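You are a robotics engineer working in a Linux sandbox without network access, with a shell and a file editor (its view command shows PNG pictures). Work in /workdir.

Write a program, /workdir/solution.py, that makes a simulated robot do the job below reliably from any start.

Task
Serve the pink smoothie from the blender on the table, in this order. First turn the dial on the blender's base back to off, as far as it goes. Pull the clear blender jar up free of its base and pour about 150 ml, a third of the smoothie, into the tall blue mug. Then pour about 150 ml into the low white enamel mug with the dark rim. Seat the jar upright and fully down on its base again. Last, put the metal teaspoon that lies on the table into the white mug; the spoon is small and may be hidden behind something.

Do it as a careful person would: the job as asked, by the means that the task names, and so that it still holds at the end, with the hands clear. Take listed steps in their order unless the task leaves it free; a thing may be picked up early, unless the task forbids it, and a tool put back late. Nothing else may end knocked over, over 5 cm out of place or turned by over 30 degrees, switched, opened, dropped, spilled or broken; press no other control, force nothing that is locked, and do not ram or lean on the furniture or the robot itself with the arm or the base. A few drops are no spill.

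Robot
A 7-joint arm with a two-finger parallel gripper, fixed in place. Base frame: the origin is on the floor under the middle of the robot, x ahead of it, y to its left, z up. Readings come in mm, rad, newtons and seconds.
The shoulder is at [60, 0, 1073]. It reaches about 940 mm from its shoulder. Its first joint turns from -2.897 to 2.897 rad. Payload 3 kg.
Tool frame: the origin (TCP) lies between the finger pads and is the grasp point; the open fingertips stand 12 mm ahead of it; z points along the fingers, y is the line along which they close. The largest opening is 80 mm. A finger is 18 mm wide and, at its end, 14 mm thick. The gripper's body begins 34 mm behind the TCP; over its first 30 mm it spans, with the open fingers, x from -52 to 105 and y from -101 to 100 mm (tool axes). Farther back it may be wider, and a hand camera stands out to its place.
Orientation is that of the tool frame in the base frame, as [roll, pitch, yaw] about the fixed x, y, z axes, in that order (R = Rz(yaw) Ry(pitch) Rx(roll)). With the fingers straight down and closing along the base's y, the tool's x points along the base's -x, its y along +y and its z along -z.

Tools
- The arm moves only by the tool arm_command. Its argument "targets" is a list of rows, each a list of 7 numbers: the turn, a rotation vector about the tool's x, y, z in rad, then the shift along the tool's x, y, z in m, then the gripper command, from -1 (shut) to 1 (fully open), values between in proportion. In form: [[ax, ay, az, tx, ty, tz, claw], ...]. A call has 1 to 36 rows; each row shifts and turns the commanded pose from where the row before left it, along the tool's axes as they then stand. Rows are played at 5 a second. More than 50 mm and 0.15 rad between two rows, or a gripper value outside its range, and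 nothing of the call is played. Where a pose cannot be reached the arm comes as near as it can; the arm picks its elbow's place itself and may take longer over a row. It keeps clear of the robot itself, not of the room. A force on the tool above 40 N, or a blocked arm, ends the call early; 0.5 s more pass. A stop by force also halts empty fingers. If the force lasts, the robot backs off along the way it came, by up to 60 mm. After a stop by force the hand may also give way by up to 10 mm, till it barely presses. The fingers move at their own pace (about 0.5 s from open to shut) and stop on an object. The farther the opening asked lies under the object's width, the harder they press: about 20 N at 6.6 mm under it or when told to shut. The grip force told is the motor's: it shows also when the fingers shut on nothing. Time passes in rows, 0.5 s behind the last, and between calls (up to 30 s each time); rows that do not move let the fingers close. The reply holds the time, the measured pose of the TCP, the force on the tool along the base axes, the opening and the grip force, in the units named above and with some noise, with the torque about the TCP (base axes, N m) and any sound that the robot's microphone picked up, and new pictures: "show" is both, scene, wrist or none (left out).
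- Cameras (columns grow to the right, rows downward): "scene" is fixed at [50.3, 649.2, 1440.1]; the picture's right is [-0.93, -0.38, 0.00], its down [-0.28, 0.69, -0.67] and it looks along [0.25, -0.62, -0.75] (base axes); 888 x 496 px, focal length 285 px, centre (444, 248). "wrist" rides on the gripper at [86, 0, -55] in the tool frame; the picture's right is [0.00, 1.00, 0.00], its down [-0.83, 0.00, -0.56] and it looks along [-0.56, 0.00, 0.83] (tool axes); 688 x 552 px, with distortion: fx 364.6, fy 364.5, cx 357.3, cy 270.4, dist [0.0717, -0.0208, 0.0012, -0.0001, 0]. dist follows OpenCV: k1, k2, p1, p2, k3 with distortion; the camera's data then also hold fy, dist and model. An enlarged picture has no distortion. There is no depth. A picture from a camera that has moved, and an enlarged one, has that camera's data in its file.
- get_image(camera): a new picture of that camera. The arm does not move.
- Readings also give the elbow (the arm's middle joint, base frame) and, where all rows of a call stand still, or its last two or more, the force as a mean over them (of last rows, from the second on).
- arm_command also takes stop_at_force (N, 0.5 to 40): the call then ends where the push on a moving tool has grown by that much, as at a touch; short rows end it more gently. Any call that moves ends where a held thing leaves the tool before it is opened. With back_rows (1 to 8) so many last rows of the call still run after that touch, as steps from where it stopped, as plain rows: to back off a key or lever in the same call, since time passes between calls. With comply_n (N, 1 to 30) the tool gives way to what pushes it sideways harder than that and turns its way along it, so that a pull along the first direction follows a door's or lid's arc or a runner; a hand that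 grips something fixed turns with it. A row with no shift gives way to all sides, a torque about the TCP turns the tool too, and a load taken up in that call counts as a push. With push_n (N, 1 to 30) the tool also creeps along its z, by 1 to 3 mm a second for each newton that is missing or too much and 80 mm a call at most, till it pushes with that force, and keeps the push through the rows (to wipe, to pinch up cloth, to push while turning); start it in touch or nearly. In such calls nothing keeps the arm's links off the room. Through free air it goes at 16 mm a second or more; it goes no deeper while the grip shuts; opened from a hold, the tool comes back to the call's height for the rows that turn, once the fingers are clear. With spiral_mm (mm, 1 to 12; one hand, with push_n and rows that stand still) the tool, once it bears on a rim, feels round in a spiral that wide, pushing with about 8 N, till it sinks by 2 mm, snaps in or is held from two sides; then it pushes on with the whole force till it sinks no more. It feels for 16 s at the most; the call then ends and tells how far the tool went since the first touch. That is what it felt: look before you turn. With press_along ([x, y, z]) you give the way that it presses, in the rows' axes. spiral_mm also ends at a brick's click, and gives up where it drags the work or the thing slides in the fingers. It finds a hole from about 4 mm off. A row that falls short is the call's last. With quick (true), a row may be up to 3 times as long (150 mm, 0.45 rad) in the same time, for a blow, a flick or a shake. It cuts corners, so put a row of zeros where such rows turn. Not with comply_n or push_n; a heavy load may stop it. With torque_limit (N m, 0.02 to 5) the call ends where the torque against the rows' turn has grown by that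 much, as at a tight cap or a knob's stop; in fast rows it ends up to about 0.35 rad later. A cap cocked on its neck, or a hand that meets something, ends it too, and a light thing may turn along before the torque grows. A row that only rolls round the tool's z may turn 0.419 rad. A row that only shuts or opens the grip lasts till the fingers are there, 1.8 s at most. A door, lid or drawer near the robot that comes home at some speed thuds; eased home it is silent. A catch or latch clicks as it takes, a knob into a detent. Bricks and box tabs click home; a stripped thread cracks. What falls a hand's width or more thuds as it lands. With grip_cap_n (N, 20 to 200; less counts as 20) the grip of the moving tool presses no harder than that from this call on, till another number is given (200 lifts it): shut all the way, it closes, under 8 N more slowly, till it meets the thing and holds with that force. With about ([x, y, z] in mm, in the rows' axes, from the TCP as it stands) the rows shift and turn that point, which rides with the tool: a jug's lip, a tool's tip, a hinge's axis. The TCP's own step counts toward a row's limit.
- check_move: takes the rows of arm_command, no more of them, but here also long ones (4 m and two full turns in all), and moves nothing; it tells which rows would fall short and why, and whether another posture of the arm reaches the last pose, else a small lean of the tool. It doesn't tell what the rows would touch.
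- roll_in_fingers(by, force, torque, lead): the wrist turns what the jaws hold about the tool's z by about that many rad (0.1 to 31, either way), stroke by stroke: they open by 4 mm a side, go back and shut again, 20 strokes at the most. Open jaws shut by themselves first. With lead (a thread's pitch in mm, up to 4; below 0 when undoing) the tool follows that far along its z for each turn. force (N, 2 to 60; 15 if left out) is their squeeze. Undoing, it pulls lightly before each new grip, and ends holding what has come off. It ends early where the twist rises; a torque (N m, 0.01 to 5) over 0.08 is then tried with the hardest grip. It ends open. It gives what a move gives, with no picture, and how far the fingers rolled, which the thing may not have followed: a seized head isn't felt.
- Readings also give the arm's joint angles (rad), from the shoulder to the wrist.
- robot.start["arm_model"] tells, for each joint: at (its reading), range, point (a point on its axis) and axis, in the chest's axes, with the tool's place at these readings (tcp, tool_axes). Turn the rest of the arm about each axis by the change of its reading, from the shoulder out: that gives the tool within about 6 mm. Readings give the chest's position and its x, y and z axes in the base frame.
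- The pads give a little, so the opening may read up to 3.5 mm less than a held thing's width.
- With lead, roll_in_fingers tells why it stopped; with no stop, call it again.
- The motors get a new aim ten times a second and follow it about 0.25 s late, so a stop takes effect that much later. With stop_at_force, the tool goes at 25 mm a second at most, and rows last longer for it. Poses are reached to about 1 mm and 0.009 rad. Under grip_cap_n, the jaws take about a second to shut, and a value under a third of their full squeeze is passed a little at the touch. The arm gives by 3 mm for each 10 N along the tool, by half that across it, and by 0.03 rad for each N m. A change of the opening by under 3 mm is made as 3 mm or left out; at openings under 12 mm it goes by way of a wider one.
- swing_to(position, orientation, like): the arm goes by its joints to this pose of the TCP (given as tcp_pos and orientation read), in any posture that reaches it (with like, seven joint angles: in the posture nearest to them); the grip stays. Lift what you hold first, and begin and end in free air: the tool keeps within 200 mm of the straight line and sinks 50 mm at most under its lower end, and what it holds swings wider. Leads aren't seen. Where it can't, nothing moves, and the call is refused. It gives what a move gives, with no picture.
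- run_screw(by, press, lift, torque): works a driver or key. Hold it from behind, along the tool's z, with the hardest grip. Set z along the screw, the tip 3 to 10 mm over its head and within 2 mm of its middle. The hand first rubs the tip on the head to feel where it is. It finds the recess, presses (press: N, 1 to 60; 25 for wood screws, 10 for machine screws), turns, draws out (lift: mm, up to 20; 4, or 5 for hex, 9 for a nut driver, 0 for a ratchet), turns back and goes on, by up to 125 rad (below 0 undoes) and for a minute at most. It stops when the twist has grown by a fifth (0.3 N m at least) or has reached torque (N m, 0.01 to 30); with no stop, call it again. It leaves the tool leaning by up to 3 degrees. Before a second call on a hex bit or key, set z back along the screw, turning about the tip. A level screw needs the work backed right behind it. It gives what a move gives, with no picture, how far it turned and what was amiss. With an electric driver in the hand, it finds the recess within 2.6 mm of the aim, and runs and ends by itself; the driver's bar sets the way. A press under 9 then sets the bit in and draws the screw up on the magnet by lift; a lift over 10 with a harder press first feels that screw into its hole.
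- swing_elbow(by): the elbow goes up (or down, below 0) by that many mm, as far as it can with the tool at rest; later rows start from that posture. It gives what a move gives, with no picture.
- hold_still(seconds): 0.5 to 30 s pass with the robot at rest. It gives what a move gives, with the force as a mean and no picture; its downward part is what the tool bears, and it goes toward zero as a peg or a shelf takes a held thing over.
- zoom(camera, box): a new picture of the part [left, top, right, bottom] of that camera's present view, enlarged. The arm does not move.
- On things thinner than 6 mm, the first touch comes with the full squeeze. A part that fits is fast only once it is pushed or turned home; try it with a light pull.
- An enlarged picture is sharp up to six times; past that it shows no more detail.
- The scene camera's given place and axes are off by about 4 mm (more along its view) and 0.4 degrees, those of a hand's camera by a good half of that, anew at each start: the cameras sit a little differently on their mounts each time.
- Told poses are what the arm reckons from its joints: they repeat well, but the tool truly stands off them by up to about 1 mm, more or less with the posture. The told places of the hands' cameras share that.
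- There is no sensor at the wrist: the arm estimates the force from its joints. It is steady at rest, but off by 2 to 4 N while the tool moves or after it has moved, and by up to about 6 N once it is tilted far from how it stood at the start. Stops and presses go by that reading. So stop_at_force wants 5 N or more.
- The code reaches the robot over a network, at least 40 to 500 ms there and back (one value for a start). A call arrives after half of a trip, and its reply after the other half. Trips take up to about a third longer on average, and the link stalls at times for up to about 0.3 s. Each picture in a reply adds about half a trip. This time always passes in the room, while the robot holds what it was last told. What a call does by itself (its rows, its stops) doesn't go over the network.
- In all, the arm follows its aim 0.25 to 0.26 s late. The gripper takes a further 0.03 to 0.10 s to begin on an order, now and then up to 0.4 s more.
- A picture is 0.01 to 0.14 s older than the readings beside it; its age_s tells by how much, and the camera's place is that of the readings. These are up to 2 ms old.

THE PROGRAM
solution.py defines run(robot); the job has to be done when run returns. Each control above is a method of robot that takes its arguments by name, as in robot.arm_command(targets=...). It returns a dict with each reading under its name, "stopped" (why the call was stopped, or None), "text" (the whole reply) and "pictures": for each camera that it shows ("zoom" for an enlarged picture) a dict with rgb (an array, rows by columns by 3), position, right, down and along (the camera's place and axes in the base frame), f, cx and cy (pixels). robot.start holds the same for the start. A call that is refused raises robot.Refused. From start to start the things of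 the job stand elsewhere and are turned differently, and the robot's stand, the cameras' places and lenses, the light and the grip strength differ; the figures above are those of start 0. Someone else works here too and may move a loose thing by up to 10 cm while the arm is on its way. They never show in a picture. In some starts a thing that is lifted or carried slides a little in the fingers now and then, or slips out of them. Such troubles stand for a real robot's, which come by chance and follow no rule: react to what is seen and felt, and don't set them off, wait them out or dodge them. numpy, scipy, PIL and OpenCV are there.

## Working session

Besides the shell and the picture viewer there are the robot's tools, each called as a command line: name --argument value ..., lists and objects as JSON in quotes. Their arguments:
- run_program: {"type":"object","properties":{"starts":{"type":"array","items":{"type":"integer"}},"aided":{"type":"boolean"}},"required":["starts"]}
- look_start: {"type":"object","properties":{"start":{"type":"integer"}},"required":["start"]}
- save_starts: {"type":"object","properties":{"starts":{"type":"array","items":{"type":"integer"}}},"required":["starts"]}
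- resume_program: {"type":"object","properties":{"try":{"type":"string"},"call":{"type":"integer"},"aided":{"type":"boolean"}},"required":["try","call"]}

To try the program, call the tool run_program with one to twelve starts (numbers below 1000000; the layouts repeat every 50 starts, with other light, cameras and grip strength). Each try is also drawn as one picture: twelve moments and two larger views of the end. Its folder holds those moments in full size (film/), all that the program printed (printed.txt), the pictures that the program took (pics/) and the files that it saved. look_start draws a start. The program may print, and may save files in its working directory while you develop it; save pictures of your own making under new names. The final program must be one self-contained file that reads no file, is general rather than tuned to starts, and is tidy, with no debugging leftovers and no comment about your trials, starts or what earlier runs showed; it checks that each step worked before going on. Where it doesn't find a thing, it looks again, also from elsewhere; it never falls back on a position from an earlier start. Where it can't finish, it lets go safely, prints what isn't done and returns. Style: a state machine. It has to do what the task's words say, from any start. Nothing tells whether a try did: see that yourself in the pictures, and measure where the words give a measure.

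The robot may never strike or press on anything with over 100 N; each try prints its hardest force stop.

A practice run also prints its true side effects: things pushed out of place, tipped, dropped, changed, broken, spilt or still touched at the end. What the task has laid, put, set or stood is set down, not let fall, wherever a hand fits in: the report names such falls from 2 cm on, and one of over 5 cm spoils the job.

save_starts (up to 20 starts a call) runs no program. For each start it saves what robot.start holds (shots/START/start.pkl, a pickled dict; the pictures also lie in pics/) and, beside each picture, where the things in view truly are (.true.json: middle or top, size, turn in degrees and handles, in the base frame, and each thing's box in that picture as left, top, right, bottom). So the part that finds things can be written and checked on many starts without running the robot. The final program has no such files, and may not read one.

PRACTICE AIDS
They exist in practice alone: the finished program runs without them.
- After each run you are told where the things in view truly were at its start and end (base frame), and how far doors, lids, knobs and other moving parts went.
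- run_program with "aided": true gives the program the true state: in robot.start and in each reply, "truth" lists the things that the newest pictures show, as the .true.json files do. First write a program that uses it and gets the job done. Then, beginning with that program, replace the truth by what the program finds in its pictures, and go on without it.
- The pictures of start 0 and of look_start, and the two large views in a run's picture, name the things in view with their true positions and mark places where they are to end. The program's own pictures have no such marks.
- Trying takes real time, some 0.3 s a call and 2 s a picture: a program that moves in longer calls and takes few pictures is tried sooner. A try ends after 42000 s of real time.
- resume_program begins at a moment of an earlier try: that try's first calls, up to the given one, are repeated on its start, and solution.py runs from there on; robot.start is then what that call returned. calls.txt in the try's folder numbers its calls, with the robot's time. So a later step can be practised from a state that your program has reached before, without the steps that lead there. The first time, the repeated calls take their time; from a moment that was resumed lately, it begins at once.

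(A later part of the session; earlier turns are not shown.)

```bash
cd /workdir; ls; wc -l src/*.py; cat src/p00_base.py src/p30_arm.py
```

```text
dev
keep
pics
runs
shots
solution.py
src
start0
t0.txt
tmp
    94 src/p00_base.py
    98 src/p10_picture.py
    84 src/p20_kin.py
   279 src/p30_arm.py
   151 src/p35_jar.py
   339 src/p40_find.py
   188 src/p50_paths.py
   251 src/p60_look.py
   247 src/p70_jar.py
   215 src/p75_spoon.py
   280 src/p80_job.py
  2226 total
"""Serve the smoothie: dial off, pour into both mugs, seat the jar, put the spoon into the white mug.

Lengths are in mm and angles in degrees (joints in rad). Places are in the robot's base frame.
A pose is a pair (position, rotation matrix).
"""
import warnings
from collections import Counter
from contextlib import contextmanager, nullcontext, suppress
from dataclasses import dataclass, replace
from enum import Enum, auto
from itertools import chain, product

import cv2
import numpy as np
from scipy.optimize import brentq, minimize
from scipy.spatial.transform import Rotation as Rot

X, Y, UP = np.eye(3)
TABLE = 760.0


class Trouble(Exception):
    """A step did not work out."""


class Missing(Trouble):
    """A whole search did not find a thing."""


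# ---------------------------------------------------------------- geometry

def unit(v):
    v = np.asarray(v, float)
    return v / np.linalg.norm(v, axis=-1, keepdims=True)


def heading(angle):
    angle = np.radians(angle)
    return np.stack([np.cos(angle), np.sin(angle), 0 * angle], -1)


def bearing(v):
    return np.degrees(np.arctan2(v[..., 1], v[..., 0]))


def wrap(angle):
    return (angle + 180) % 360 - 180


def apart(a, b):
    """The distance between two places, seen from above."""
    return np.linalg.norm(np.asarray(a)[..., :2] - np.asarray(b)[..., :2], axis=-1)


def turn(axis, angle):
    return Rot.from_rotvec(np.multiply.outer(np.radians(angle), unit(axis))).as_matrix()


def frame(z, x):
    z = unit(z)
    x = unit(x - z * (x @ z))
    return np.column_stack([x, np.cross(z, x), z])


def circle(count):
    return heading(np.arange(count) * 360 / count)


def offset(a, b):
    """The turn (a rotation vector, in rad) and the shift from pose a to pose b, along the axes of a."""
    return Rot.from_matrix(a[1].T @ b[1]).as_rotvec(), (b[0] - a[0]) @ a[1]


def between(a, b, step, swing):
    """Evenly spaced poses that lead from pose a to pose b."""
    spin, shift = offset(a, b)
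    count = int(max(np.linalg.norm(shift) / step, np.degrees(np.linalg.norm(spin)) / swing)) + 1
    return [(a[0] + (b[0] - a[0]) * s, a[1] @ Rot.from_rotvec(spin * s).as_matrix())
            for s in np.arange(1, count + 1) / count]


def ramp(value, low, high):
    return np.clip((value - low) / (high - low), 0, 1)


def refine(score, start, steps, rounds=300):
    """The nearest peak of a score, and its height."""
    start = np.asarray(start, float)
    simplex = start + np.vstack([np.zeros(len(start)), np.diag(steps)])
    best = minimize(lambda v: -score(v), start, method='Nelder-Mead',
                    options={'initial_simplex': simplex, 'xatol': 0.03, 'fatol': 1e-4, 'maxfev': rounds})
    return best.x, -best.fun




class Room:
    """What the arm keeps clear of: known things as upright cylinders, unknown ones as a bank round the job."""

    MAST = np.array([(-165, 165, 45, 0, 1500), (-125, 157, 85, 1480, 1650), (60, 0, 85, 0, 1120)], float)
    WAYS = circle(48)[:, :2]

    def __init__(self):
        self.things = {}
        self.ground = {'robot': (0, 0, 330)}
        self.clutter = None  # a function that tells how deep places lie in unknown things that were seen

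    def put(self, name, *cylinders):
        """Each cylinder is (place, radius, height over the table of its foot, and of its top)."""
        self.things[name] = [(*at[:2], radius, TABLE + foot, TABLE + top) for at, radius, foot, top in cylinders]

    def clear_ground(self, name, at, radius):
        self.ground[name] = (*at[:2], radius)

    @contextmanager
    def without(self, name):
        parts = self.things.pop(name, [])
        try:
            yield
        finally:
            self.things[name] = parts

    def beyond(self, points):
        """How far places lie outside the ground that the things of the job and the robot span."""
        discs = np.array(list(self.ground.values()), float)
        edge = (discs[:, :2] @ self.WAYS.T + discs[:, 2:]).max(0)
        return (points[..., :2] @ self.WAYS.T - edge).max(-1)

    def to_things(self, points, ignore=()):
        cylinders = [c for name, parts in self.things.items() if name not in ignore for c in parts]
        gaps = to_cylinders(points, cylinders) if cylinders else np.full(points.shape[:-1], np.inf)
        return np.minimum(gaps, to_bank(points, self.clutter(points))) if self.clutter else gaps

    def gaps(self, points, ignore=()):
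        height = points[..., 2] - TABLE
        bank = np.maximum(to_bank(points, self.beyond(points)), height - (300 if self.things else 365))
        flat = 0 if 'flat things' in ignore else 28
        return np.minimum(np.minimum(height - flat, bank), self.to_things(points, ignore))

    def in_sight(self, eye, targets, ignore=(), margin=0):
        return np.all([self.to_things(targets + share * (eye - targets), ignore) > margin
                       for share in np.linspace(0.01, 0.8, 30)], 0)


def to_bank(points, depth):
    """The distance to things of unknown height, for places that lie so far past their edge."""
    return np.maximum(-depth, (points[..., 2] - TABLE - 110 - depth) / 1.4)


def to_cylinders(points, cylinders):
    cylinders = np.asarray(cylinders)
    side = apart(points[..., None, :], cylinders) - cylinders[:, 2]
    over = np.maximum(points[..., None, 2] - cylinders[:, 4], cylinders[:, 3] - points[..., None, 2])
    return (np.hypot(np.maximum(side, 0), np.maximum(over, 0)) + np.minimum(np.maximum(side, over), 0)).min(-1)


NO_LOAD = np.zeros((0, 4))
FELL_SHORT = 'the arm fell short'


class Arm:
    """Moves, grips and looks."""

    def __init__(self, robot, room):
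        self.robot, self.room = robot, room
        self.state = robot.start
        self.kin = Kinematics(robot.start)
        self.rng = np.random.default_rng(1)
        self.opening = float(np.clip(self.width, 0, 80))
        self.first_view = Picture(robot.start['pictures']['wrist'])
        self.mount_errors = [mount_error(self.first_view, self.width)]
        self.load = NO_LOAD  # spheres round what the hand holds, in the tool's frame

    @property
    def pose(self):
        return np.array(self.state['tcp_pos'], float), Rot.from_euler('xyz', self.state['orientation']).as_matrix()

    @property
    def joints(self):
        return np.array(self.state['joint angles'], float)

    @property
    def width(self):
        return self.state['grip_width']

    def call(self, tool, **arguments):
        reply = getattr(self.robot, tool)(**arguments)
        if 'tcp_pos' in reply:
            self.state = reply
        return reply

    def play(self, rows, **options):
        """Plays rows of (turn, shift in mm); tells why they were stopped, if they were."""
        rows = [[*map(float, spin), *map(float, shift / 1000), self.opening / 40 - 1] for spin, shift in rows]
        return self.call('arm_command', targets=rows, **options)['stopped']

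    def follow(self, poses, speed=150.0, spin=35.0, rest=0, **options):
        """Takes the tool through poses at no more than speed (mm/s) and spin (degrees/s); tells what stopped it."""
        steps = [self.pose]
        for goal in poses:
            steps += between(steps[-1], goal, speed / 5, spin / 5)
        steps += steps[-1:] * rest
        for first in range(0, len(steps) - 1, 36):
            leg = steps[first:first + 37]
            stopped = self.play([offset(a, b) for a, b in zip(leg, leg[1:])], **options)
            if stopped:
                return stopped
            if (np.linalg.norm(offset(self.pose, leg[-1]), axis=1) > (0.12, 15)).any():
                return FELL_SHORT
        return None

    def move(self, poses, **options):
        """Follows poses that should be free."""
        stopped = self.follow(poses, **options)
        if stopped:
            raise Trouble(stopped)

    def touch(self, pose, force=7):
        """Creeps to a pose, or till the tool meets something; tells how far short of it the tool stays."""
        self.follow([pose], speed=8, stop_at_force=force)
        return np.linalg.norm(self.pose[0] - pose[0])

    @contextmanager
    def way_back(self, *poses):
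        """Backs out through these poses if there is trouble."""
        try:
            yield
        except Trouble:
            self.follow(poses, speed=60, spin=20)
            raise

    def grip(self, opening, rows=2, **options):
        self.opening = float(opening)
        self.play([np.zeros((2, 3))] * rows, **options)
        return self.width

    @contextmanager
    def loaded(self, load):
        """Plans as if the hand held another load."""
        real, self.load = self.load, load
        try:
            yield
        finally:
            self.load = real

    def clearance(self, postures, ignore=()):
        """The least gap between the arm and the room; only the hand and its load may come near what is ignored."""
        balls, radii, hand = self.kin.spheres(postures), self.kin.radii, self.kin.hand
        at, facing = self.kin.tool_pose(postures)
        load = at[:, None] + self.load[:, :3] @ facing.transpose(0, 2, 1)
        return np.hstack([self.room.gaps(balls[:, ~hand]) - radii[~hand],
                          self.room.gaps(balls[:, hand], ignore) - radii[hand],
                          self.room.gaps(load, (*ignore, 'flat things')) - self.load[:, 3],
                          to_cylinders(balls[:, 6:], Room.MAST) - radii[6:] - 10,
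                          to_cylinders(balls[:, :6], Room.MAST[:2]) - radii[:6] - 10]).min(1)

    def rehearse(self, postures, paths, which, ignore=()):
        """Follows paths in thought, one from each posture; tells the room left on each, and its postures."""
        at, facing = (np.array([[pose[part] for pose in path] for path in paths])[which] for part in (0, 1))
        margin, postures, traces = np.full(len(which), np.inf), postures.copy(), []
        for last, step in zip([0, *range(at.shape[1])], range(at.shape[1])):
            shift = at[:, step] - at[:, last]
            spin = Rot.from_matrix(facing[:, step] @ facing[:, last].swapaxes(1, 2)).as_rotvec()
            count = int(np.linalg.norm(shift, axis=1).max() / 45) + 1
            for share in np.arange(1, count + 1) / count:
                live = np.flatnonzero(margin > -20)
                if len(live):
                    goal = at[live, last] + shift[live] * share, Rot.from_rotvec(spin[live] * share).as_matrix()
                    postures[live], reached = self.kin.solve(postures[live], goal[0], goal[1] @ facing[live, last], 10)
                    room = np.minimum(self.clearance(postures[live], ignore), self.kin.slack(postures[live]) * 130)
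                    margin[live] = np.minimum(margin[live], np.where(reached, room, -100))
            traces.append(postures.copy())
        return margin, np.stack(traces, 1)

    def options(self, paths, ignore=(), tries=8):
        """Ways to follow some paths: the number of the path, the room left on it and the postures along it."""
        which = np.repeat(np.arange(len(paths)), tries)
        seeds = self.kin.seeds(len(which), self.rng)
        seeds[::tries] = self.joints
        first, _ = self.kin.solve(seeds, *(np.array([path[0][part] for path in paths])[which] for part in (0, 1)))
        return which, *self.rehearse(first, paths, which, ignore)

    def way_is_free(self, a, b, need):
        line = np.linspace(a, b, int(np.abs(a - b).max() / 0.05) + 2)
        return self.clearance(line).min() >= need and self.kin.tool_pose(line)[1][:, 2, 2].max() < 0.45

    def ways(self, goal):
        """Free ways through the joints' space to a posture, the shorter ones first."""
        here = self.joints
        need = min(35, self.clearance(np.array([here, goal])).min() - 3)
        if self.way_is_free(here, goal, need):
            yield [goal]
        scatter = self.rng.normal(size=(600, 7)) * np.linspace(0.1, 1.0, 600)[:, None]
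        vias = np.clip((here + goal) / 2 + scatter, self.kin.low + 0.2, self.kin.high - 0.2)
        for via in vias[(self.clearance(vias) > 50) & (self.kin.slack(vias) > 0.1)][:120]:
            if self.way_is_free(here, via, need) and self.way_is_free(via, goal, need):
                yield [via, goal]

    def swing(self, posture):
        at, facing = self.kin.tool_pose(posture[None])
        with warnings.catch_warnings():
            warnings.simplefilter('ignore')
            angles = Rot.from_matrix(facing[0]).as_euler('xyz')
        try:
            reply = self.call('swing_to', position=at[0].tolist(), orientation=angles.tolist(), like=posture.tolist())
        except self.robot.Refused:
            return False
        if reply['stopped']:
            raise Trouble(reply['stopped'])
        return True

    def cut(self, a, b, longest):
        """Postures that lead from a to b in swings so short and straight that the robot takes no other way."""
        at = self.kin.tool_pose(np.linspace(a, b, 9))[0]
        bulge = np.linalg.norm(at - np.linspace(at[0], at[-1], 9), axis=1).max()
        if np.abs(a - b).max() < longest and bulge < 90 and at[:, 2].min() > at[[0, -1], 2].min() - 25:
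            return [b]
        return self.cut(a, (a + b) / 2, longest) + self.cut((a + b) / 2, b, longest)

    def travel(self, goal):
        """Goes to a posture by the joints; tells whether there was a way."""
        for attempt in range(4):
            way = next(self.ways(goal), None)
            if way is None:
                return False
            stops = [stop for a, b in zip([self.joints] + way, way) for stop in self.cut(a, b, 1.5 / (attempt + 1))]
            if all(self.swing(stop) for stop in stops):
                return True
        return False

    def take(self, which, margin, traces, costs=0.0, need=8):
        """Goes to the start of the handiest of some options, and tells its path's number; None if none has room."""
        cost = costs + 0.7 * np.linalg.norm(traces[:, 0] - self.joints, axis=1) + 60 / np.clip(margin, 1, 60)
        for k in [k for k in np.argsort(cost) if margin[k] > need][:6]:
            if self.travel(traces[k, 0]):
                return which[k]
        return None

    def go_to_start(self, paths, costs=0.0, ignore=(), need=8, tries=8):
        """Goes to the first pose of the handiest of some paths, and tells its number; None if none has room."""
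        if not paths:
            return None
        which, margin, traces = self.options(paths, ignore, tries)
        return self.take(which, margin, traces, np.broadcast_to(costs, len(paths))[which], need)

    def aim(self, target, eyes, costs=0.0):
        """Points the hand camera at a target from one of some places; tells whether it could."""
        rolls = circle(8)
        paths = []
        for eye, top in product(eyes, rolls):
            facing = frame(target - eye, top + UP * 0.01) @ turn(Y, 21)
            paths.append([(eye - facing @ CAMERA_AT, facing)])
        costs = np.repeat(np.broadcast_to(costs, len(eyes)), len(rolls))
        return self.go_to_start(paths, costs, need=25) is not None

    def picture(self, camera='wrist'):
        data = self.call('get_image', camera=camera)['pictures'][camera]
        if camera != 'wrist':
            return Picture(data, on_hand=False)
        if len(self.mount_errors) < 5 and self.width > 75:
            self.mount_errors.append(mount_error(Picture(data), self.width))
        return Picture(data, mount_error=np.median(self.mount_errors, 0))

    def close_up(self, target, reach):
        """An enlarged picture from the hand of what lies within reach of a target."""
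        at, facing = self.pose
        view, target = self.first_view, self.first_view.tool[0] + self.first_view.tool[1] @ ((target - at) @ facing)
        half = np.minimum(max(reach * view.scale(target), 46) * view.size / view.size[1], view.size / 2)
        middle = np.clip(view.pixels(target), half, view.size - half)
        reply = self.call('zoom', camera='wrist', box=[int(v) for v in (*(middle - half), *(middle + half))])
        return Picture(reply['pictures']['zoom'], mount_error=np.median(self.mount_errors, 0))
```

```bash
cd /workdir; cat src/p70_jar.py
```

```text
# ---------------------------------------------------------------- handling the jar

SERVING = 150.0  # ml
FIRM_HOLD = np.array([PINCH[2] + 0.3, DEPTH + 0.5, 0, 0, 0, 0])
LOADED_DEPTH = -0.5  # of the handle's bar, once the jar's weight has settled in the pads


class Jar:
    """Grips, lifts, pours and seats the jar.

    The pinch alone cannot bear the jar's weight on the long lever of its handle. So the jar is first tipped on its
    seat till the handle's lower corner rests on the hand's body, and it stays propped so while it is carried.
    """

    def __init__(self, table):
        self.table, self.arm, self.room = table, table.arm, table.room
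        self.seat = None  # the place of its foot when it is fully down
        self.nudge = 0.0  # how far past its seat it is aimed, after its foot has caught on the collar
        self.stands = None  # how it stands on the base, as sight_on_base gives it
        self.hold = FIRM_HOLD  # how it hangs in the hand, as for jar_in_hand
        self.lean = None  # of the tool, at the grip
        self.trail = []  # the stances by which it came from over its seat
        self.gripped = False
        self.seated = True

    @property
    def held(self):
        return self.gripped and self.arm.width > 9

    @property
    def nearly_lost(self):
        return self.hold[1] > 7

    @property
    def slant(self):
        return np.hypot(*self.stands[1:3])

    @property
    def in_collar(self):
        return self.slant < 3.2

    @property
    def in_hand(self):
        return squared(jar_in_hand(self.hold))

    @property
    def stance(self):
        (at, facing), (foot, axes) = self.arm.pose, self.in_hand
        return stance_of((at + facing @ foot, facing @ axes))

    @property
    def base(self):
        return self.table.blender + UP * SEAT

    def pour_room(self, mug, start, postures, ways):
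        """The room left when pouring into a mug from a stance, for each posture and each way."""
        onset, last = (tilt_that_keeps(self.table.smoothie - poured) for poured in (0, 2 * SERVING))
        paths = []
        for way in ways:
            stances = [start] + pour_stances(mug, way, onset, last)
            paths.append([holding(carried(stance), self.in_hand)
                          for stance in stances_through(stances[:2], 5) + stances_through(stances[1:], 2)])
        with self.room.without('jar'), self.arm.loaded(in_tool(JAR_SKIN, self.in_hand)):
            which = np.tile(np.arange(len(ways)), len(postures))
            margin, _ = self.arm.rehearse(np.repeat(postures, len(ways), 0), paths, which, (mug.name,))
        return margin.reshape(len(postures), -1)

    def go_beside(self, mugs):
        """Goes to the handle's side, in a posture that leaves room to lift the jar and to serve these mugs."""
        way, leans, self.hold = self.table.jar_way, (16, 24), FIRM_HOLD
        paths = [lift_path(self.base, way, lean) for lean in leans]
        options = self.arm.options(paths, ('jar',), 60)
        which, margin, traces = (part[np.argsort(-options[1])[:20]] for part in options)
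        (at, facing), (foot, axes) = paths[0][-1], self.in_hand
        start = stance_of((at + facing @ foot, facing @ axes))
        for mug in mugs:
            margin = np.minimum(margin, self.pour_room(mug, start, traces[:, -1], way + np.arange(-70, 101, 10)).max(1))
        choice = self.arm.take(which, margin, traces, 100 / np.clip(margin, 1, 30))
        if choice is None:
            raise Trouble('there is no room to take the jar')
        self.lean = leans[choice]

    def look(self, earlier=()):
        """Finds how the jar stands on its base, from one more picture; gives the pictures."""
        pictures, way = [*earlier, self.arm.close_up(self.base + UP * 150, 130)], self.table.jar_way
        guesses = [((way, 0, 0, 0, 0), (6, 0.3, 0.3, 3, 3))]
        if not self.seated:
            guesses.append(((way, 5, 0, 0, 0), (6, 7, 4, 7, 7)))
        stands, quality = max((sight_on_base(pictures, self.base, *guess, self.arm.rng) for guess in guesses),
                              key=lambda fit: fit[1])
        if quality < 0.35:
            raise Trouble('the jar does not stand as expected')
        self.stands = stands
        self.table.note_jar(stands[0])
        return pictures

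    def pinch_pose(self):
        way, tilt = self.stands[:2]
        return pinching(jar_on_base(self.base, self.stands), PINCH, way, min(self.lean, 46 - tilt))

    def grip(self, mugs):
        arm, table = self.arm, self.table
        self.go_beside(mugs)
        if table.jar_views:
            table.jar_views.append(arm.close_up(self.base + UP * 150, 160))
            way = spot_jar_handle(table.jar_views, table.blender)
            if abs(wrap(way - table.jar_way)) > 10:
                raise Trouble('the handle points another way')
        beside, pictures = arm.pose, self.look()
        table.jar_views = []
        before = moved(self.pinch_pose(), heading(table.jar_way) * -45)
        arm.opening = 44
        with arm.way_back(before, beside):
            arm.move([before], speed=100, spin=25)
            arm.move([self.pinch_pose()], stop_at_force=10)
            self.look(pictures)
            arm.move([self.pinch_pose()], stop_at_force=10)
            if not 12 < arm.grip(0) < 19:
                arm.grip(44)
                raise Trouble('the fingers missed the handle')
        if self.seat is None:
            self.seat = jar_on_base(self.base, self.stands)[0]
            table.note_level(0.3 * table.level + 0.7 * fit_level(pictures[0], self.base + self.stands[3:], table.level))
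        self.gripped = True

    def raise_up(self):
        way, tilt = self.stands[:2]
        at, facing = self.arm.pose
        first, *path = lift_path(self.seat, way, np.degrees(np.arcsin(facing[2, 2])), max(tilt, 0))[2:]
        *tipping, lifted = (moved(pose, at - first[0]) for pose in path)
        self.seated, self.trail = False, []
        self.arm.move(tipping, speed=25, spin=12)
        self.arm.move([lifted], speed=30)
        self.trail = [self.stance]
        self.room.put('jar')

    def check_hold(self):
        """Looks how the jar hangs in the hand; tells whether it still hangs as it was gripped."""
        (at, facing), (foot, axes) = self.arm.pose, self.in_hand
        picture = self.arm.close_up(at + facing @ (foot + axes[:, 2] * 185), 105)
        hold, quality = sight_in_hand(picture, self.hold, (6, 5, 2, 8, 1.2, 0.5), self.arm.rng)
        if quality < 0.25 or not self.held:
            raise Trouble('the jar is not in the hand as expected')
        firm = np.abs(hold - FIRM_HOLD)[:2].max() < 5
        if firm:
            guess = np.r_[FIRM_HOLD[0], LOADED_DEPTH, hold[2:]]
            guess[2] += lean_in_hand(hold) - lean_in_hand(guess)
            hold, _ = sight_in_hand(picture, guess, (0.7, 1, 2, 3, 1, 0.5), self.arm.rng)
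        self.hold = hold
        return firm

    def carry(self, stances, parts=4, **pace):
        legs = stances_through([self.stance, *stances], parts)
        self.arm.move([holding(carried(stance), self.in_hand) for stance in legs], **pace)
        if not self.held:
            raise Trouble('the jar left the hand')

    def carry_back(self):
        """Stops any flow, and takes the jar back over its seat."""
        stance, safe_tilt = self.stance, tilt_that_keeps(self.table.smoothie) - 8
        if stance[4] > safe_tilt:
            rise = 15 + lip_rise(stance[4]) - lip_rise(safe_tilt)
            self.carry([np.r_[stance[:2], stance[2] + max(rise, 0), stance[3], safe_tilt]], 1, speed=60, spin=12)
        self.carry(self.trail[::-1])
        del self.trail[1:]

    def sight_mug(self, mug):
        """Makes sure through the jar that the mug still stands where it was seen."""
        found = self.table.spot_mug(self.arm.close_up(mug.top, 170), mug, mug.at, 115, 0.15, tinted=True)
        if not any(apart(at, mug.at) < 10 and quality > 0.9 * found[0][1] for at, quality in found):
            raise Trouble(f'the {mug.name} mug is no longer there')

    def pour(self, mug):
        table = self.table
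        onset, last = (tilt_that_keeps(table.smoothie - poured) for poured in (0, SERVING - mug.served))
        start = self.stance
        ways = start[3] + np.arange(-70, 101, 5)
        margin = self.pour_room(mug, start, self.arm.joints[None], ways)[0]
        if margin.max() < 5:
            raise Trouble(f'there is no room to pour into the {mug.name} mug')
        margin = np.minimum(margin, np.convolve(np.clip(margin, -20, 35), np.ones(3) / 3, 'same'))
        way = ways[np.argmax(margin - 0.05 * np.abs(ways - start[3]))]
        high, look, ready, *_ = pour_stances(mug, way, onset, last)
        self.trail.append(high)
        self.carry([high, look])
        self.sight_mug(mug)
        if not self.check_hold():
            raise Trouble('the jar slid in the fingers')
        self.carry([ready], 1, speed=100, spin=15)
        self.tip(mug, way, onset, last)
        self.carry_back()

    def tip(self, mug, way, onset, last):
        """Tips the jar over the mug in ever smaller steps, since what has run out cannot be taken back."""
        mug.stained = True
        for short in (1.5, 0.5, 0, 0, 0):
            before = self.hold
            if not self.check_hold():
                raise Trouble('the jar slid in the fingers')
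            if abs(lean_in_hand(self.hold) - lean_in_hand(before)) < 1:
                self.hold = (self.hold + before) / 2
            if self.stance[4] > last - 0.3:
                break
            self.carry([over_mug(mug, way, last - short, onset)], 1, speed=30, spin=4, rest=0 if short else 3)
        self.arm.call('hold_still', seconds=2.5)
        poured = self.table.smoothie - kept_at(self.stance[4])
        mug.served, self.table.smoothie = mug.served + poured, self.table.smoothie - poured

    def set_down(self):
        """Lowers the jar's far edge into the collar and lets the jar tip back till it stands."""
        arm, way = self.arm, self.table.jar_way
        if self.trail:
            self.carry_back()
        with suppress(Trouble):
            self.check_hold()
        foot, axes = hold = self.in_hand
        propped = lean_in_hand(self.hold)
        tilt = np.clip(propped - 34.5, 18, LIFT_TILT)
        seat = self.seat + heading(way) * self.nudge
        path = rocking_path(seat, way, (UP * 3 - foot) @ axes, (tilt, 0), (propped - tilt, self.lean + 4))
        tipped = holding(rocked(seat, way, tilt), hold)
        if self.trail:
            arm.move([moved(tipped, heading(way) * -3 + UP * 25)], speed=60, spin=15)
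        self.trail = []
        arm.follow([moved(tipped, UP * 4)], stop_at_force=15)
        arm.follow(path[1:], spin=12, stop_at_force=20)
        self.look()
        if not self.in_collar:
            self.nudge += 2.5 if self.stands[1] > 0 else -2.5

    def let_sink(self):
        """Lets the jar that has slipped, and leans on the hand, sink back onto its seat."""
        self.arm.grip(44)
        path = lift_path(self.seat, self.table.jar_way, self.lean)[:1:-1]
        self.arm.follow([pose for pose in path if pose[0][2] < self.arm.pose[0][2] + 2], spin=12, stop_at_force=25)

    def release(self):
        way = self.table.jar_way
        self.arm.grip(44)
        self.gripped = False
        self.table.note_jar(way)
        before, beside = moved(self.arm.pose, heading(way) * -50), lift_path(self.base, way, 0)[0]
        self.arm.move([before, beside], speed=60, spin=25)
        self.look()
        self.seated = self.slant < 1.3
```

```bash
cd /workdir; cat src/p80_job.py src/p50_paths.py
```

```text
# ---------------------------------------------------------------- the job

class State(Enum):
    FIND_BLENDER = auto()
    FIND_MUGS = auto()
    READ_DIAL = auto()
    MAKE_ROOM = auto()
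    TURN_DIAL = auto()
    RETURN_MUGS = auto()
    FIND_HANDLE = auto()
    GRIP_JAR = auto()
    LIFT_JAR = auto()
    POUR = auto()
    SEAT_JAR = auto()
    RELEASE_JAR = auto()
    CHECK_SERVINGS = auto()
    PICK_SPOON = auto()
    DRAG_SPOON = auto()
    FREE_SPOON = auto()
    PLACE_SPOON = auto()
    FIND_WHITE_MUG = auto()
    CHECK_SPOON = auto()
    GIVE_UP = auto()
    END = auto()


# Where the job goes on after trouble in a state; other states are simply tried again.
AFTER_TROUBLE = {
    State.READ_DIAL: State.FIND_BLENDER,
    State.MAKE_ROOM: State.FIND_MUGS,
    State.TURN_DIAL: State.FIND_MUGS,
    State.GRIP_JAR: State.FIND_HANDLE,
    State.LIFT_JAR: State.SEAT_JAR,
    State.POUR: State.SEAT_JAR,
    State.RELEASE_JAR: State.FIND_HANDLE,
    State.DRAG_SPOON: State.PICK_SPOON,
    State.FREE_SPOON: State.PICK_SPOON,
    State.PLACE_SPOON: State.FIND_WHITE_MUG,
    State.GIVE_UP: State.END,
}
MOST_VISITS = 12
MOST_MISSES = 4
SIDES = (-45, 45), (-80, 5, 80), (-110, -25, 60)  # from which the blender is viewed, in turn
NEAR_DIAL = 'blender', 'flat things'  # what the hand comes close to while it turns the dial
HAND_ROOM = 12  # left between the hand and a mug while the dial is turned


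class Job:
    """One method for each state; each gives the next state."""

    def __init__(self, robot):
        self.room = Room()
        self.arm = Arm(robot, self.room)
        self.table = Table(self.arm)
        self.jar = Jar(self.table)
        self.spoon = Spoon(self.table)
        self.visits = Counter()
        self.dial_off = False
        self.spoon_in_mug = False

    @property
    def thirsty(self):
        return [mug for mug in self.table.mugs if mug.served < 0.75 * SERVING]

    def find_blender(self):
        sides = SIDES[(self.visits[State.FIND_BLENDER] - 1) % 3]
        known = [] if self.table.blender is None else [self.table.blender]
        for guess in chain(known, self.table.blender_guesses()):
            if self.table.look_at_blender(guess, sides):
                return State.FIND_MUGS
        raise Missing('the blender is not in sight')

    def find_mugs(self):
        for mug in self.table.mugs[::-1]:
            self.table.find_mug(mug)
        return State.READ_DIAL

    def read_dial(self):
        self.table.read_dial()
        self.dial_off = self.visits[State.TURN_DIAL] > 0 and self.table.dial_angle < 7
        return State.RETURN_MUGS if self.dial_off else State.MAKE_ROOM

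    def dial_paths(self):
        return [dial_path(self.table.dial, self.table.dial_angle, slope) for slope in (48, 55)]

    def make_room(self):
        """Sets aside a mug that stands where the hand has to go to turn the dial."""
        arm, room = self.arm, self.room
        if arm.options(self.dial_paths(), NEAR_DIAL, 30)[1].max() > HAND_ROOM + 2:
            return State.TURN_DIAL
        with room.without('blue'), room.without('white'):
            _, margin, traces = arm.options(self.dial_paths(), NEAR_DIAL, 30)
        if margin.max() < HAND_ROOM + 2:
            raise Trouble('the dial is out of reach')
        hand = arm.kin.spheres(traces[margin.argmax()])[:, arm.kin.hand]
        hand = np.column_stack([hand.reshape(-1, 3), np.tile(arm.kin.radii[arm.kin.hand], len(hand))])
        gaps = [(to_cylinders(hand[:, :3], room.things[mug.name]) - hand[:, 3]).min() for mug in self.table.mugs]
        self.set_aside(self.table.mugs[np.argmin(gaps)], hand)
        return State.MAKE_ROOM

    def set_aside(self, mug, spheres):
        """Takes a mug to a bare place that is clear of some spheres."""
        if not any(self.shift_mug(mug, goal, lift, 10) for goal, lift in self.table.parking_places(mug, spheres)):
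            raise Trouble(f'there is no place for the {mug.name} mug')

    def shift_mug(self, mug, goal, lift, need):
        """Takes a mug by its rim to a goal, just over the table; tells whether there was room to do so."""
        arm = self.arm
        grips = [(way, side) for way, side in product(arm.rng.uniform(0, 20) + np.arange(0, 360, 20), (1, -1))
                 if mug.handle is None or abs(wrap(way - mug.handle)) > 55]
        paths = [mug_path(mug, goal, *grip, lift) for grip in grips]
        choice = arm.go_to_start(paths, ignore=(mug.name,), need=need, tries=16)
        if choice is None:
            return False
        mug.at = self.table.confirm_mug(mug)
        _, pinch, lifted, over_goal, there, clear = mug_path(mug, goal, *grips[choice], lift)
        arm.opening = 30
        try:
            arm.move([moved(pinch, UP * 24)], speed=80)
            self.table.confirm_mug(mug)
            arm.move([pinch], stop_at_force=10)
            if not 2.5 < arm.grip(0) < 10:
                raise Trouble('the fingers missed the rim')
            if mug.home is None:
                mug.home, mug.lift = mug.at, lift
            arm.move([lifted], speed=40)
            with arm.way_back(lifted, pinch):
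                arm.move([over_goal], stop_at_force=9)
            arm.touch(moved(there, -UP), 20)
        finally:
            arm.grip(30)
            arm.follow([moved(arm.pose, UP * 70)], speed=100)
        mug.at = goal
        self.table.note_mug(mug)
        self.table.find_mug(mug)
        return True

    def turn_dial(self):
        """Pushes the tail of the dial's ridge round with the shut fingers, till the dial meets its stop."""
        arm, paths = self.arm, self.dial_paths()
        choice = arm.go_to_start(paths, ignore=NEAR_DIAL, need=HAND_ROOM, tries=30)
        if choice is None:
            raise Trouble('there is no room to turn the dial')
        far, near, start, *arc = paths[choice]
        _, up, out = self.table.dial[1].T
        arm.grip(0)
        try:
            arm.move([near], speed=70)
            arm.move([start], stop_at_force=10)
            arm.follow(arc, speed=6, rest=2, stop_at_force=5 + 5 * self.visits[State.TURN_DIAL])
        finally:
            loose = moved(arm.pose, turn(out, 90) @ up * 4)
            arm.follow([loose, moved(loose, out * 25 + UP * 20), far], speed=50)
        return State.READ_DIAL

    def return_mugs(self):
        for mug in self.table.mugs:
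            if mug.home is not None:
                self.table.find_mug(mug)
                if apart(mug.at, mug.home) > 12 and not self.shift_mug(mug, mug.home, mug.lift, 3):
                    raise Trouble(f'there is no room to put the {mug.name} mug back')
                if apart(mug.at, mug.home) > 12:
                    raise Trouble(f'the {mug.name} mug is not back in its place')
                mug.home = None
        return State.END if self.spoon_in_mug else State.GRIP_JAR

    def find_handle(self):
        self.table.find_jar_handle(SIDES[self.visits[State.FIND_HANDLE] % 3])
        return State.GRIP_JAR

    def grip_jar(self):
        for mug in self.thirsty:
            self.table.find_mug(mug)
        self.jar.grip(self.thirsty)
        return State.LIFT_JAR

    def lift_jar(self):
        self.jar.raise_up()
        if not self.jar.check_hold():
            raise Trouble('the jar slid in the fingers')
        return State.POUR if self.thirsty else State.SEAT_JAR

    def pour(self):
        self.jar.pour(self.thirsty[0])
        return State.POUR if self.thirsty else State.SEAT_JAR

    def seat_jar(self):
        jar = self.jar
        if jar.held:
            jar.set_down()
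            if jar.in_collar:
                return State.RELEASE_JAR
            if not jar.nearly_lost:
                return State.LIFT_JAR
        jar.let_sink()
        return State.RELEASE_JAR

    def release_jar(self):
        self.jar.release()
        return State.CHECK_SERVINGS if self.jar.seated and not self.thirsty else State.GRIP_JAR

    def check_servings(self):
        for mug in self.table.mugs:
            self.table.find_mug(mug)
            measured = self.table.measure_serving(mug)
            if measured is not None:
                self.table.smoothie += (mug.served - measured) / 2  # the error may lie in either reckoning
                mug.served = measured
        return State.GRIP_JAR if self.thirsty else State.PICK_SPOON

    def pick_spoon(self):
        self.table.find_spoon()
        return State.PLACE_SPOON if self.spoon.pick() else State.DRAG_SPOON

    def drag_spoon(self):
        if self.spoon.drag():
            return State.PICK_SPOON
        self.spoon.hemmed_in = not self.spoon.hemmed_in
        return State.PICK_SPOON if self.spoon.hemmed_in else State.FREE_SPOON

    def free_spoon(self):
        """Sets the blue mug aside where it hems the spoon in."""
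        at, blue = self.table.spoon[0], self.table.blue
        if apart(at, blue.at) > 170:
            raise Trouble('there is no room to take the spoon')
        self.set_aside(blue, np.array([[*(at + UP * 60), 110]]))
        return State.PICK_SPOON

    def place_spoon(self):
        self.spoon.put_in(wary=self.visits[State.PLACE_SPOON] % 2 == 1)  # the fingers may hide the mug
        return State.CHECK_SPOON

    def find_white_mug(self):
        if not self.spoon.held:
            self.spoon.let_go()
            return State.CHECK_SPOON
        self.table.find_mug(self.table.white)
        return State.PLACE_SPOON

    def check_spoon(self):
        self.table.find_mug(self.table.white)
        self.spoon_in_mug = metal_in_smoothie(self.table.close_view, self.table.white) > 25
        if not self.spoon_in_mug:
            return State.PICK_SPOON
        self.room.put('spoon', (self.table.white.at, 85, 60, 135))
        return State.RETURN_MUGS

    def give_up(self):
        """Puts down what the hand holds, and puts back a mug that was set aside."""
        self.spoon.lay_back()
        if self.jar.gripped:
            self.seat_jar()
            self.jar.release()
        self.return_mugs()
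        return State.END

    def undone(self):
        steps = [('turn the dial off', self.dial_off)]
        steps += [(f'fill the {mug.name} mug', mug not in self.thirsty) for mug in self.table.mugs]
        steps += [(f'put the {mug.name} mug back', mug.home is None) for mug in self.table.mugs]
        steps += [('seat the jar', self.jar.seated), ('put the spoon into the white mug', self.spoon_in_mug)]
        return [step for step, done in steps if not done]


def run(robot):
    job, state, misses = Job(robot), State.FIND_BLENDER, 0
    while state is not State.END:
        job.visits[state] += 1
        if job.visits[state] > MOST_VISITS or misses > MOST_MISSES:
            state = State.GIVE_UP
        try:
            state = getattr(job, state.name.lower())()
        except (Trouble, robot.Refused) as trouble:
            print(f'{state.name}: {trouble}')
            misses += isinstance(trouble, Missing)
            state = AFTER_TROUBLE.get(state, state)
    undone = job.undone()
    print(', '.join(f'{mug.served:.0f} ml in the {mug.name} mug' for mug in job.table.mugs))
    print('Not done: ' + ', '.join(undone) if undone else 'The smoothie is served.')
# ---------------------------------------------------------------- paths for the work

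def backed(pose, by):
    """A pose drawn back along the fingers."""
    return pose[0] - pose[1][:, 2] * by, pose[1]


def moved(pose, by):
    return pose[0] + by, pose[1]


def dial_push(dial, angle, slope, gap=0.0):
    """The pose of the shut fingers against the tail of the dial's ridge, when the dial stands at an angle."""
    at, (_, up, out) = dial[0], dial[1].T
    above = turn(out, 22) @ up
    sink = np.radians(slope)
    facing = frame(-out * np.cos(sink) - above * np.sin(sink), out)
    touch = at - turn(out, -angle) @ up * 12 + turn(out, 90 - angle) @ up * (5 + gap)
    corner = touch + 7 * (above / np.tan(sink) - out)
    return corner - np.cross(above, out) * 14 + facing @ [9, 0, -10], facing


def dial_path(dial, angle, slope):
    """Poses far from the dial, near it, and then along the arc till past its stop."""
    near = dial_push(dial, angle, slope, 8)
    far = moved(near, dial[1][:, 2] * 45 + UP * 110)
    return [far, moved(near, dial[1][:, 2] * 25 + UP * 20), near] + [
        dial_push(dial, a, slope) for a in np.linspace(angle, -12, 5)]


def mug_path(mug, goal, way, side, lift):
    """Poses that pinch a mug's rim on one side, set the mug down at a goal and leave it."""
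    pinch = mug.top + heading(way) * (mug.radius - 2) - UP * 5, frame(-UP, heading(way + 90 * side))
    there = moved(pinch, goal - mug.at)
    return [moved(pinch, UP * 70), pinch, moved(pinch, UP * lift),
            moved(there, UP * lift), there, moved(there, UP * 70)]


DEPTH = -3.0  # of the handle's bar out of the pads' middle; so it has further to slide before it is lost
PINCH = np.array([BAR - DEPTH, 0, 125.0])  # where the jar is held, in its frame
LIFT_TILT = 21.5  # tipped this far, the jar props its handle's lower corner on the hand
CARRY_HEIGHT = 200.0  # of the jar's lowest point over the table
JAR_SKIN = np.vstack([np.c_[circle(8) * 38 + UP * 12, [14] * 8], [(0, 0, 58, 60), (0, 0, 105, 64), (0, 0, 150, 67)],
                      np.c_[circle(10) * 56 + UP * 190, [13] * 10], np.c_[circle(16) * 68 + UP * 217, [7] * 16]])


def pinching(jar, pinch, way, lean):
    """The tool's pose with its pads at a place on the jar, its fingers along a way and raised by a lean."""
    facing = turn(UP, way) @ turn(Y, -lean) @ frame(X, UP)
    return backed((jar[0] + jar[1] @ pinch, facing), 3)


def rocking_path(seat, way, pinch, tilts, leans):
    """The tool's poses while the jar rocks on its seat from one tilt to another and the tool's lean changes too."""
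    return [pinching(rocked(seat, way, tilt), pinch, way, lean)
            for tilt, lean in zip(np.linspace(*tilts, 5), np.linspace(*leans, 5))]


def lift_path(seat, way, lean, tilt=0.0):
    """Poses beside the jar, before its handle, on it, while the jar tips, and with the jar lifted."""
    last = max(tilt, LIFT_TILT)
    rocking = rocking_path(seat, way, PINCH, (tilt, last), (lean, propped_lean(PINCH[2], DEPTH) - last))
    back = -heading(way)
    beside = seat + back * 207 + UP * 185, frame(-back, UP)
    return [beside, moved(rocking[0], back * 45), *rocking, moved(rocking[-1], back * 3 + UP * (CARRY_HEIGHT - SEAT))]


def lip_rise(tilt):
    """The height of the tipped jar's lip over its lowest point."""
    return (turn(Y, tilt) @ (LIP - X * wall(0)))[2]


def carried(stance):
    """The jar's pose for a stance: its lip's x and y, its lowest point's height over the table, its way and tilt."""
    x, y, low, way, tilt = stance
    axes = jar_axes(way, tilt)
    return np.array([x, y, TABLE + low + lip_rise(tilt)]) - axes @ LIP, axes


def stance_of(jar):
    foot, axes = jar
    lip, tilt = foot + axes @ LIP, np.degrees(np.arccos(axes[2, 2]))
    return np.array([*lip[:2], lip[2] - TABLE - lip_rise(tilt), bearing(axes[:, 0]), tilt])


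def stances_through(stances, count):
    """So many stances on each leg from one stance to the next; the wrist, far behind the lip, goes straight."""
    def shifted(stance, by):
        return stance + np.r_[heading(stance[3]) * by, 0, 0]

    stances = np.array(stances)
    stances[:, 3] = np.unwrap(stances[:, 3], period=360)
    wrists = [shifted(stance, -400) for stance in stances]
    return [shifted(s, 400) for a, b in zip(wrists, wrists[1:]) for s in np.linspace(a, b, count + 1)[1:]]


def holding(jar, hold):
    """The tool's pose for a pose of the jar, with the jar held so in the tool's frame."""
    facing = jar[1] @ hold[1].T
    return jar[0] - facing @ hold[0], facing


def squared(hold):
    """The same hold, with the round jar's x across the line of the pinch, so that the pinch stays level."""
    return hold[0], frame(hold[1][:, 2], np.cross(hold[1][:, 2], Y))


def over_mug(mug, way, tilt, onset, short=12.0, aside=0.0):
    """The stance for pouring; before the flow sets in, the jar's foot stays as high as it is then."""
    lip = mug.at - heading(way) * short + heading(way + 90) * aside
    return np.array([*lip[:2], mug.height + 22 - lip_rise(max(tilt, onset)), way, tilt])


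def pour_stances(mug, way, onset, last):
    """Stances high over a mug, for a look at it, ready to pour, at the onset of the flow and at its end."""
    look = over_mug(mug, way, onset - 11, onset, 25, 50) + [0, 0, 15, 0, 0]
    return [np.r_[mug.at[:2], CARRY_HEIGHT, way, 50], look,
            *(over_mug(mug, way, tilt, onset) for tilt in (onset - 5, onset, last))]


def smoothie_volume(tilt, level):
    """The ml in the tipped jar under a surface that lies so high over the middle of its foot."""
    z, x = np.meshgrid(np.arange(18.5, JAR_HEIGHT), np.arange(-74.5, 75))
    depth = level - z * np.cos(np.radians(tilt)) + x * np.sin(np.radians(tilt))
    return (2 * np.sqrt(np.maximum(bore(z) ** 2 - x ** 2, 0)) * ramp(depth, -0.5, 0.5)).sum() / 1000


def kept_at(tilt):
    """The ml that stay in the jar at a tilt; the thick smoothie stands a little over the lip."""
    return smoothie_volume(tilt, (turn(Y, tilt) @ (LIP - X * 3))[2] + np.interp(tilt, (74.5, 79), (3.0, 2.25)))


def tilt_that_keeps(volume):
    return brentq(lambda tilt: kept_at(tilt) - np.clip(volume, 30, 800), 40, 100, xtol=0.01)


def in_tool(skin, hold):
    """Spheres round a thing, in the frame of the tool that holds it so."""
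    return np.column_stack([hold[0] + skin[:, :3] @ hold[1].T, skin[:, 3]])


SPOON_SKIN = np.array([(x, 0, 8, r) for x, r in ((-64, 6), (-40, 6), (-15, 6), (10, 6), (35, 14), (56, 14))], float)


def spoon_pinch(place, lean, side):
    """The pose that pinches the spoon's handle, in the frame of the lying spoon.

    The hand leans toward the handle's end; its camera is over the bowl (side 1) or away from it (side -1).
    """
    facing = turn(Y, -lean) @ frame(-UP, X * side)
    return backed((X * place + UP * 9 * np.sin(np.radians(lean)), facing), 12)


def spoon_pick_path(at, way, grip):
    """Poses down to the handle of the lying spoon."""
    tcp, facing = spoon_pinch(*grip)
    pose = at + turn(UP, way) @ tcp, turn(UP, way) @ facing
    return [moved(pose, UP * 150), moved(pose, UP * 30), pose]


def spoon_drag_path(spot, shift, spin, way, lean, side):
    """Poses that bring the shut fingertips down on a spot of the spoon, shift and spin it, and leave it."""
    tcp, facing = spoon_pinch(9 * np.cos(np.radians(lean)) * np.sign(lean), lean, side)
    press, there = ((at + turn(UP, w) @ tcp + UP * 0.5, turn(UP, w) @ facing)
                    for at, w in ((spot, way), (spot + shift, way + spin)))
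    return [moved(press, UP * 110), moved(press, UP * 19), press, there, moved(there, UP * 110)]


def bowed_path(start, end, bow):
    """Poses from one to another on a bow, whose middle lies so far off the straight line."""
    spin, _ = offset(start, end)
    return [(start[0] + (end[0] - start[0]) * s + bow * np.sin(np.pi * s) ** 0.7,
             start[1] @ Rot.from_rotvec(spin * s).as_matrix()) for s in np.linspace(0.1, 1, 10)]


def spoon_load(grip):
    tcp, facing = spoon_pinch(*grip)
    return in_tool(SPOON_SKIN, (-tcp @ facing, facing.T))


def spoon_drop_path(mug, way, slope, grip):
    """Poses with the spoon's tip high over a mug, near its floor, just over it, and with the hand drawn back."""
    axes = turn(UP, way) @ turn(Y, slope)
    tip = mug.at + heading(way) * 0.62 * (90 - slope) + UP * (mug.floor + 4)
    tcp, facing = spoon_pinch(*grip)
    pose = tip + axes @ (tcp - X * 70), axes @ facing
    return [moved(pose, UP * (mug.height + 30)), moved(pose, UP * 20), pose, moved(backed(pose, 30), UP * 70)]
```

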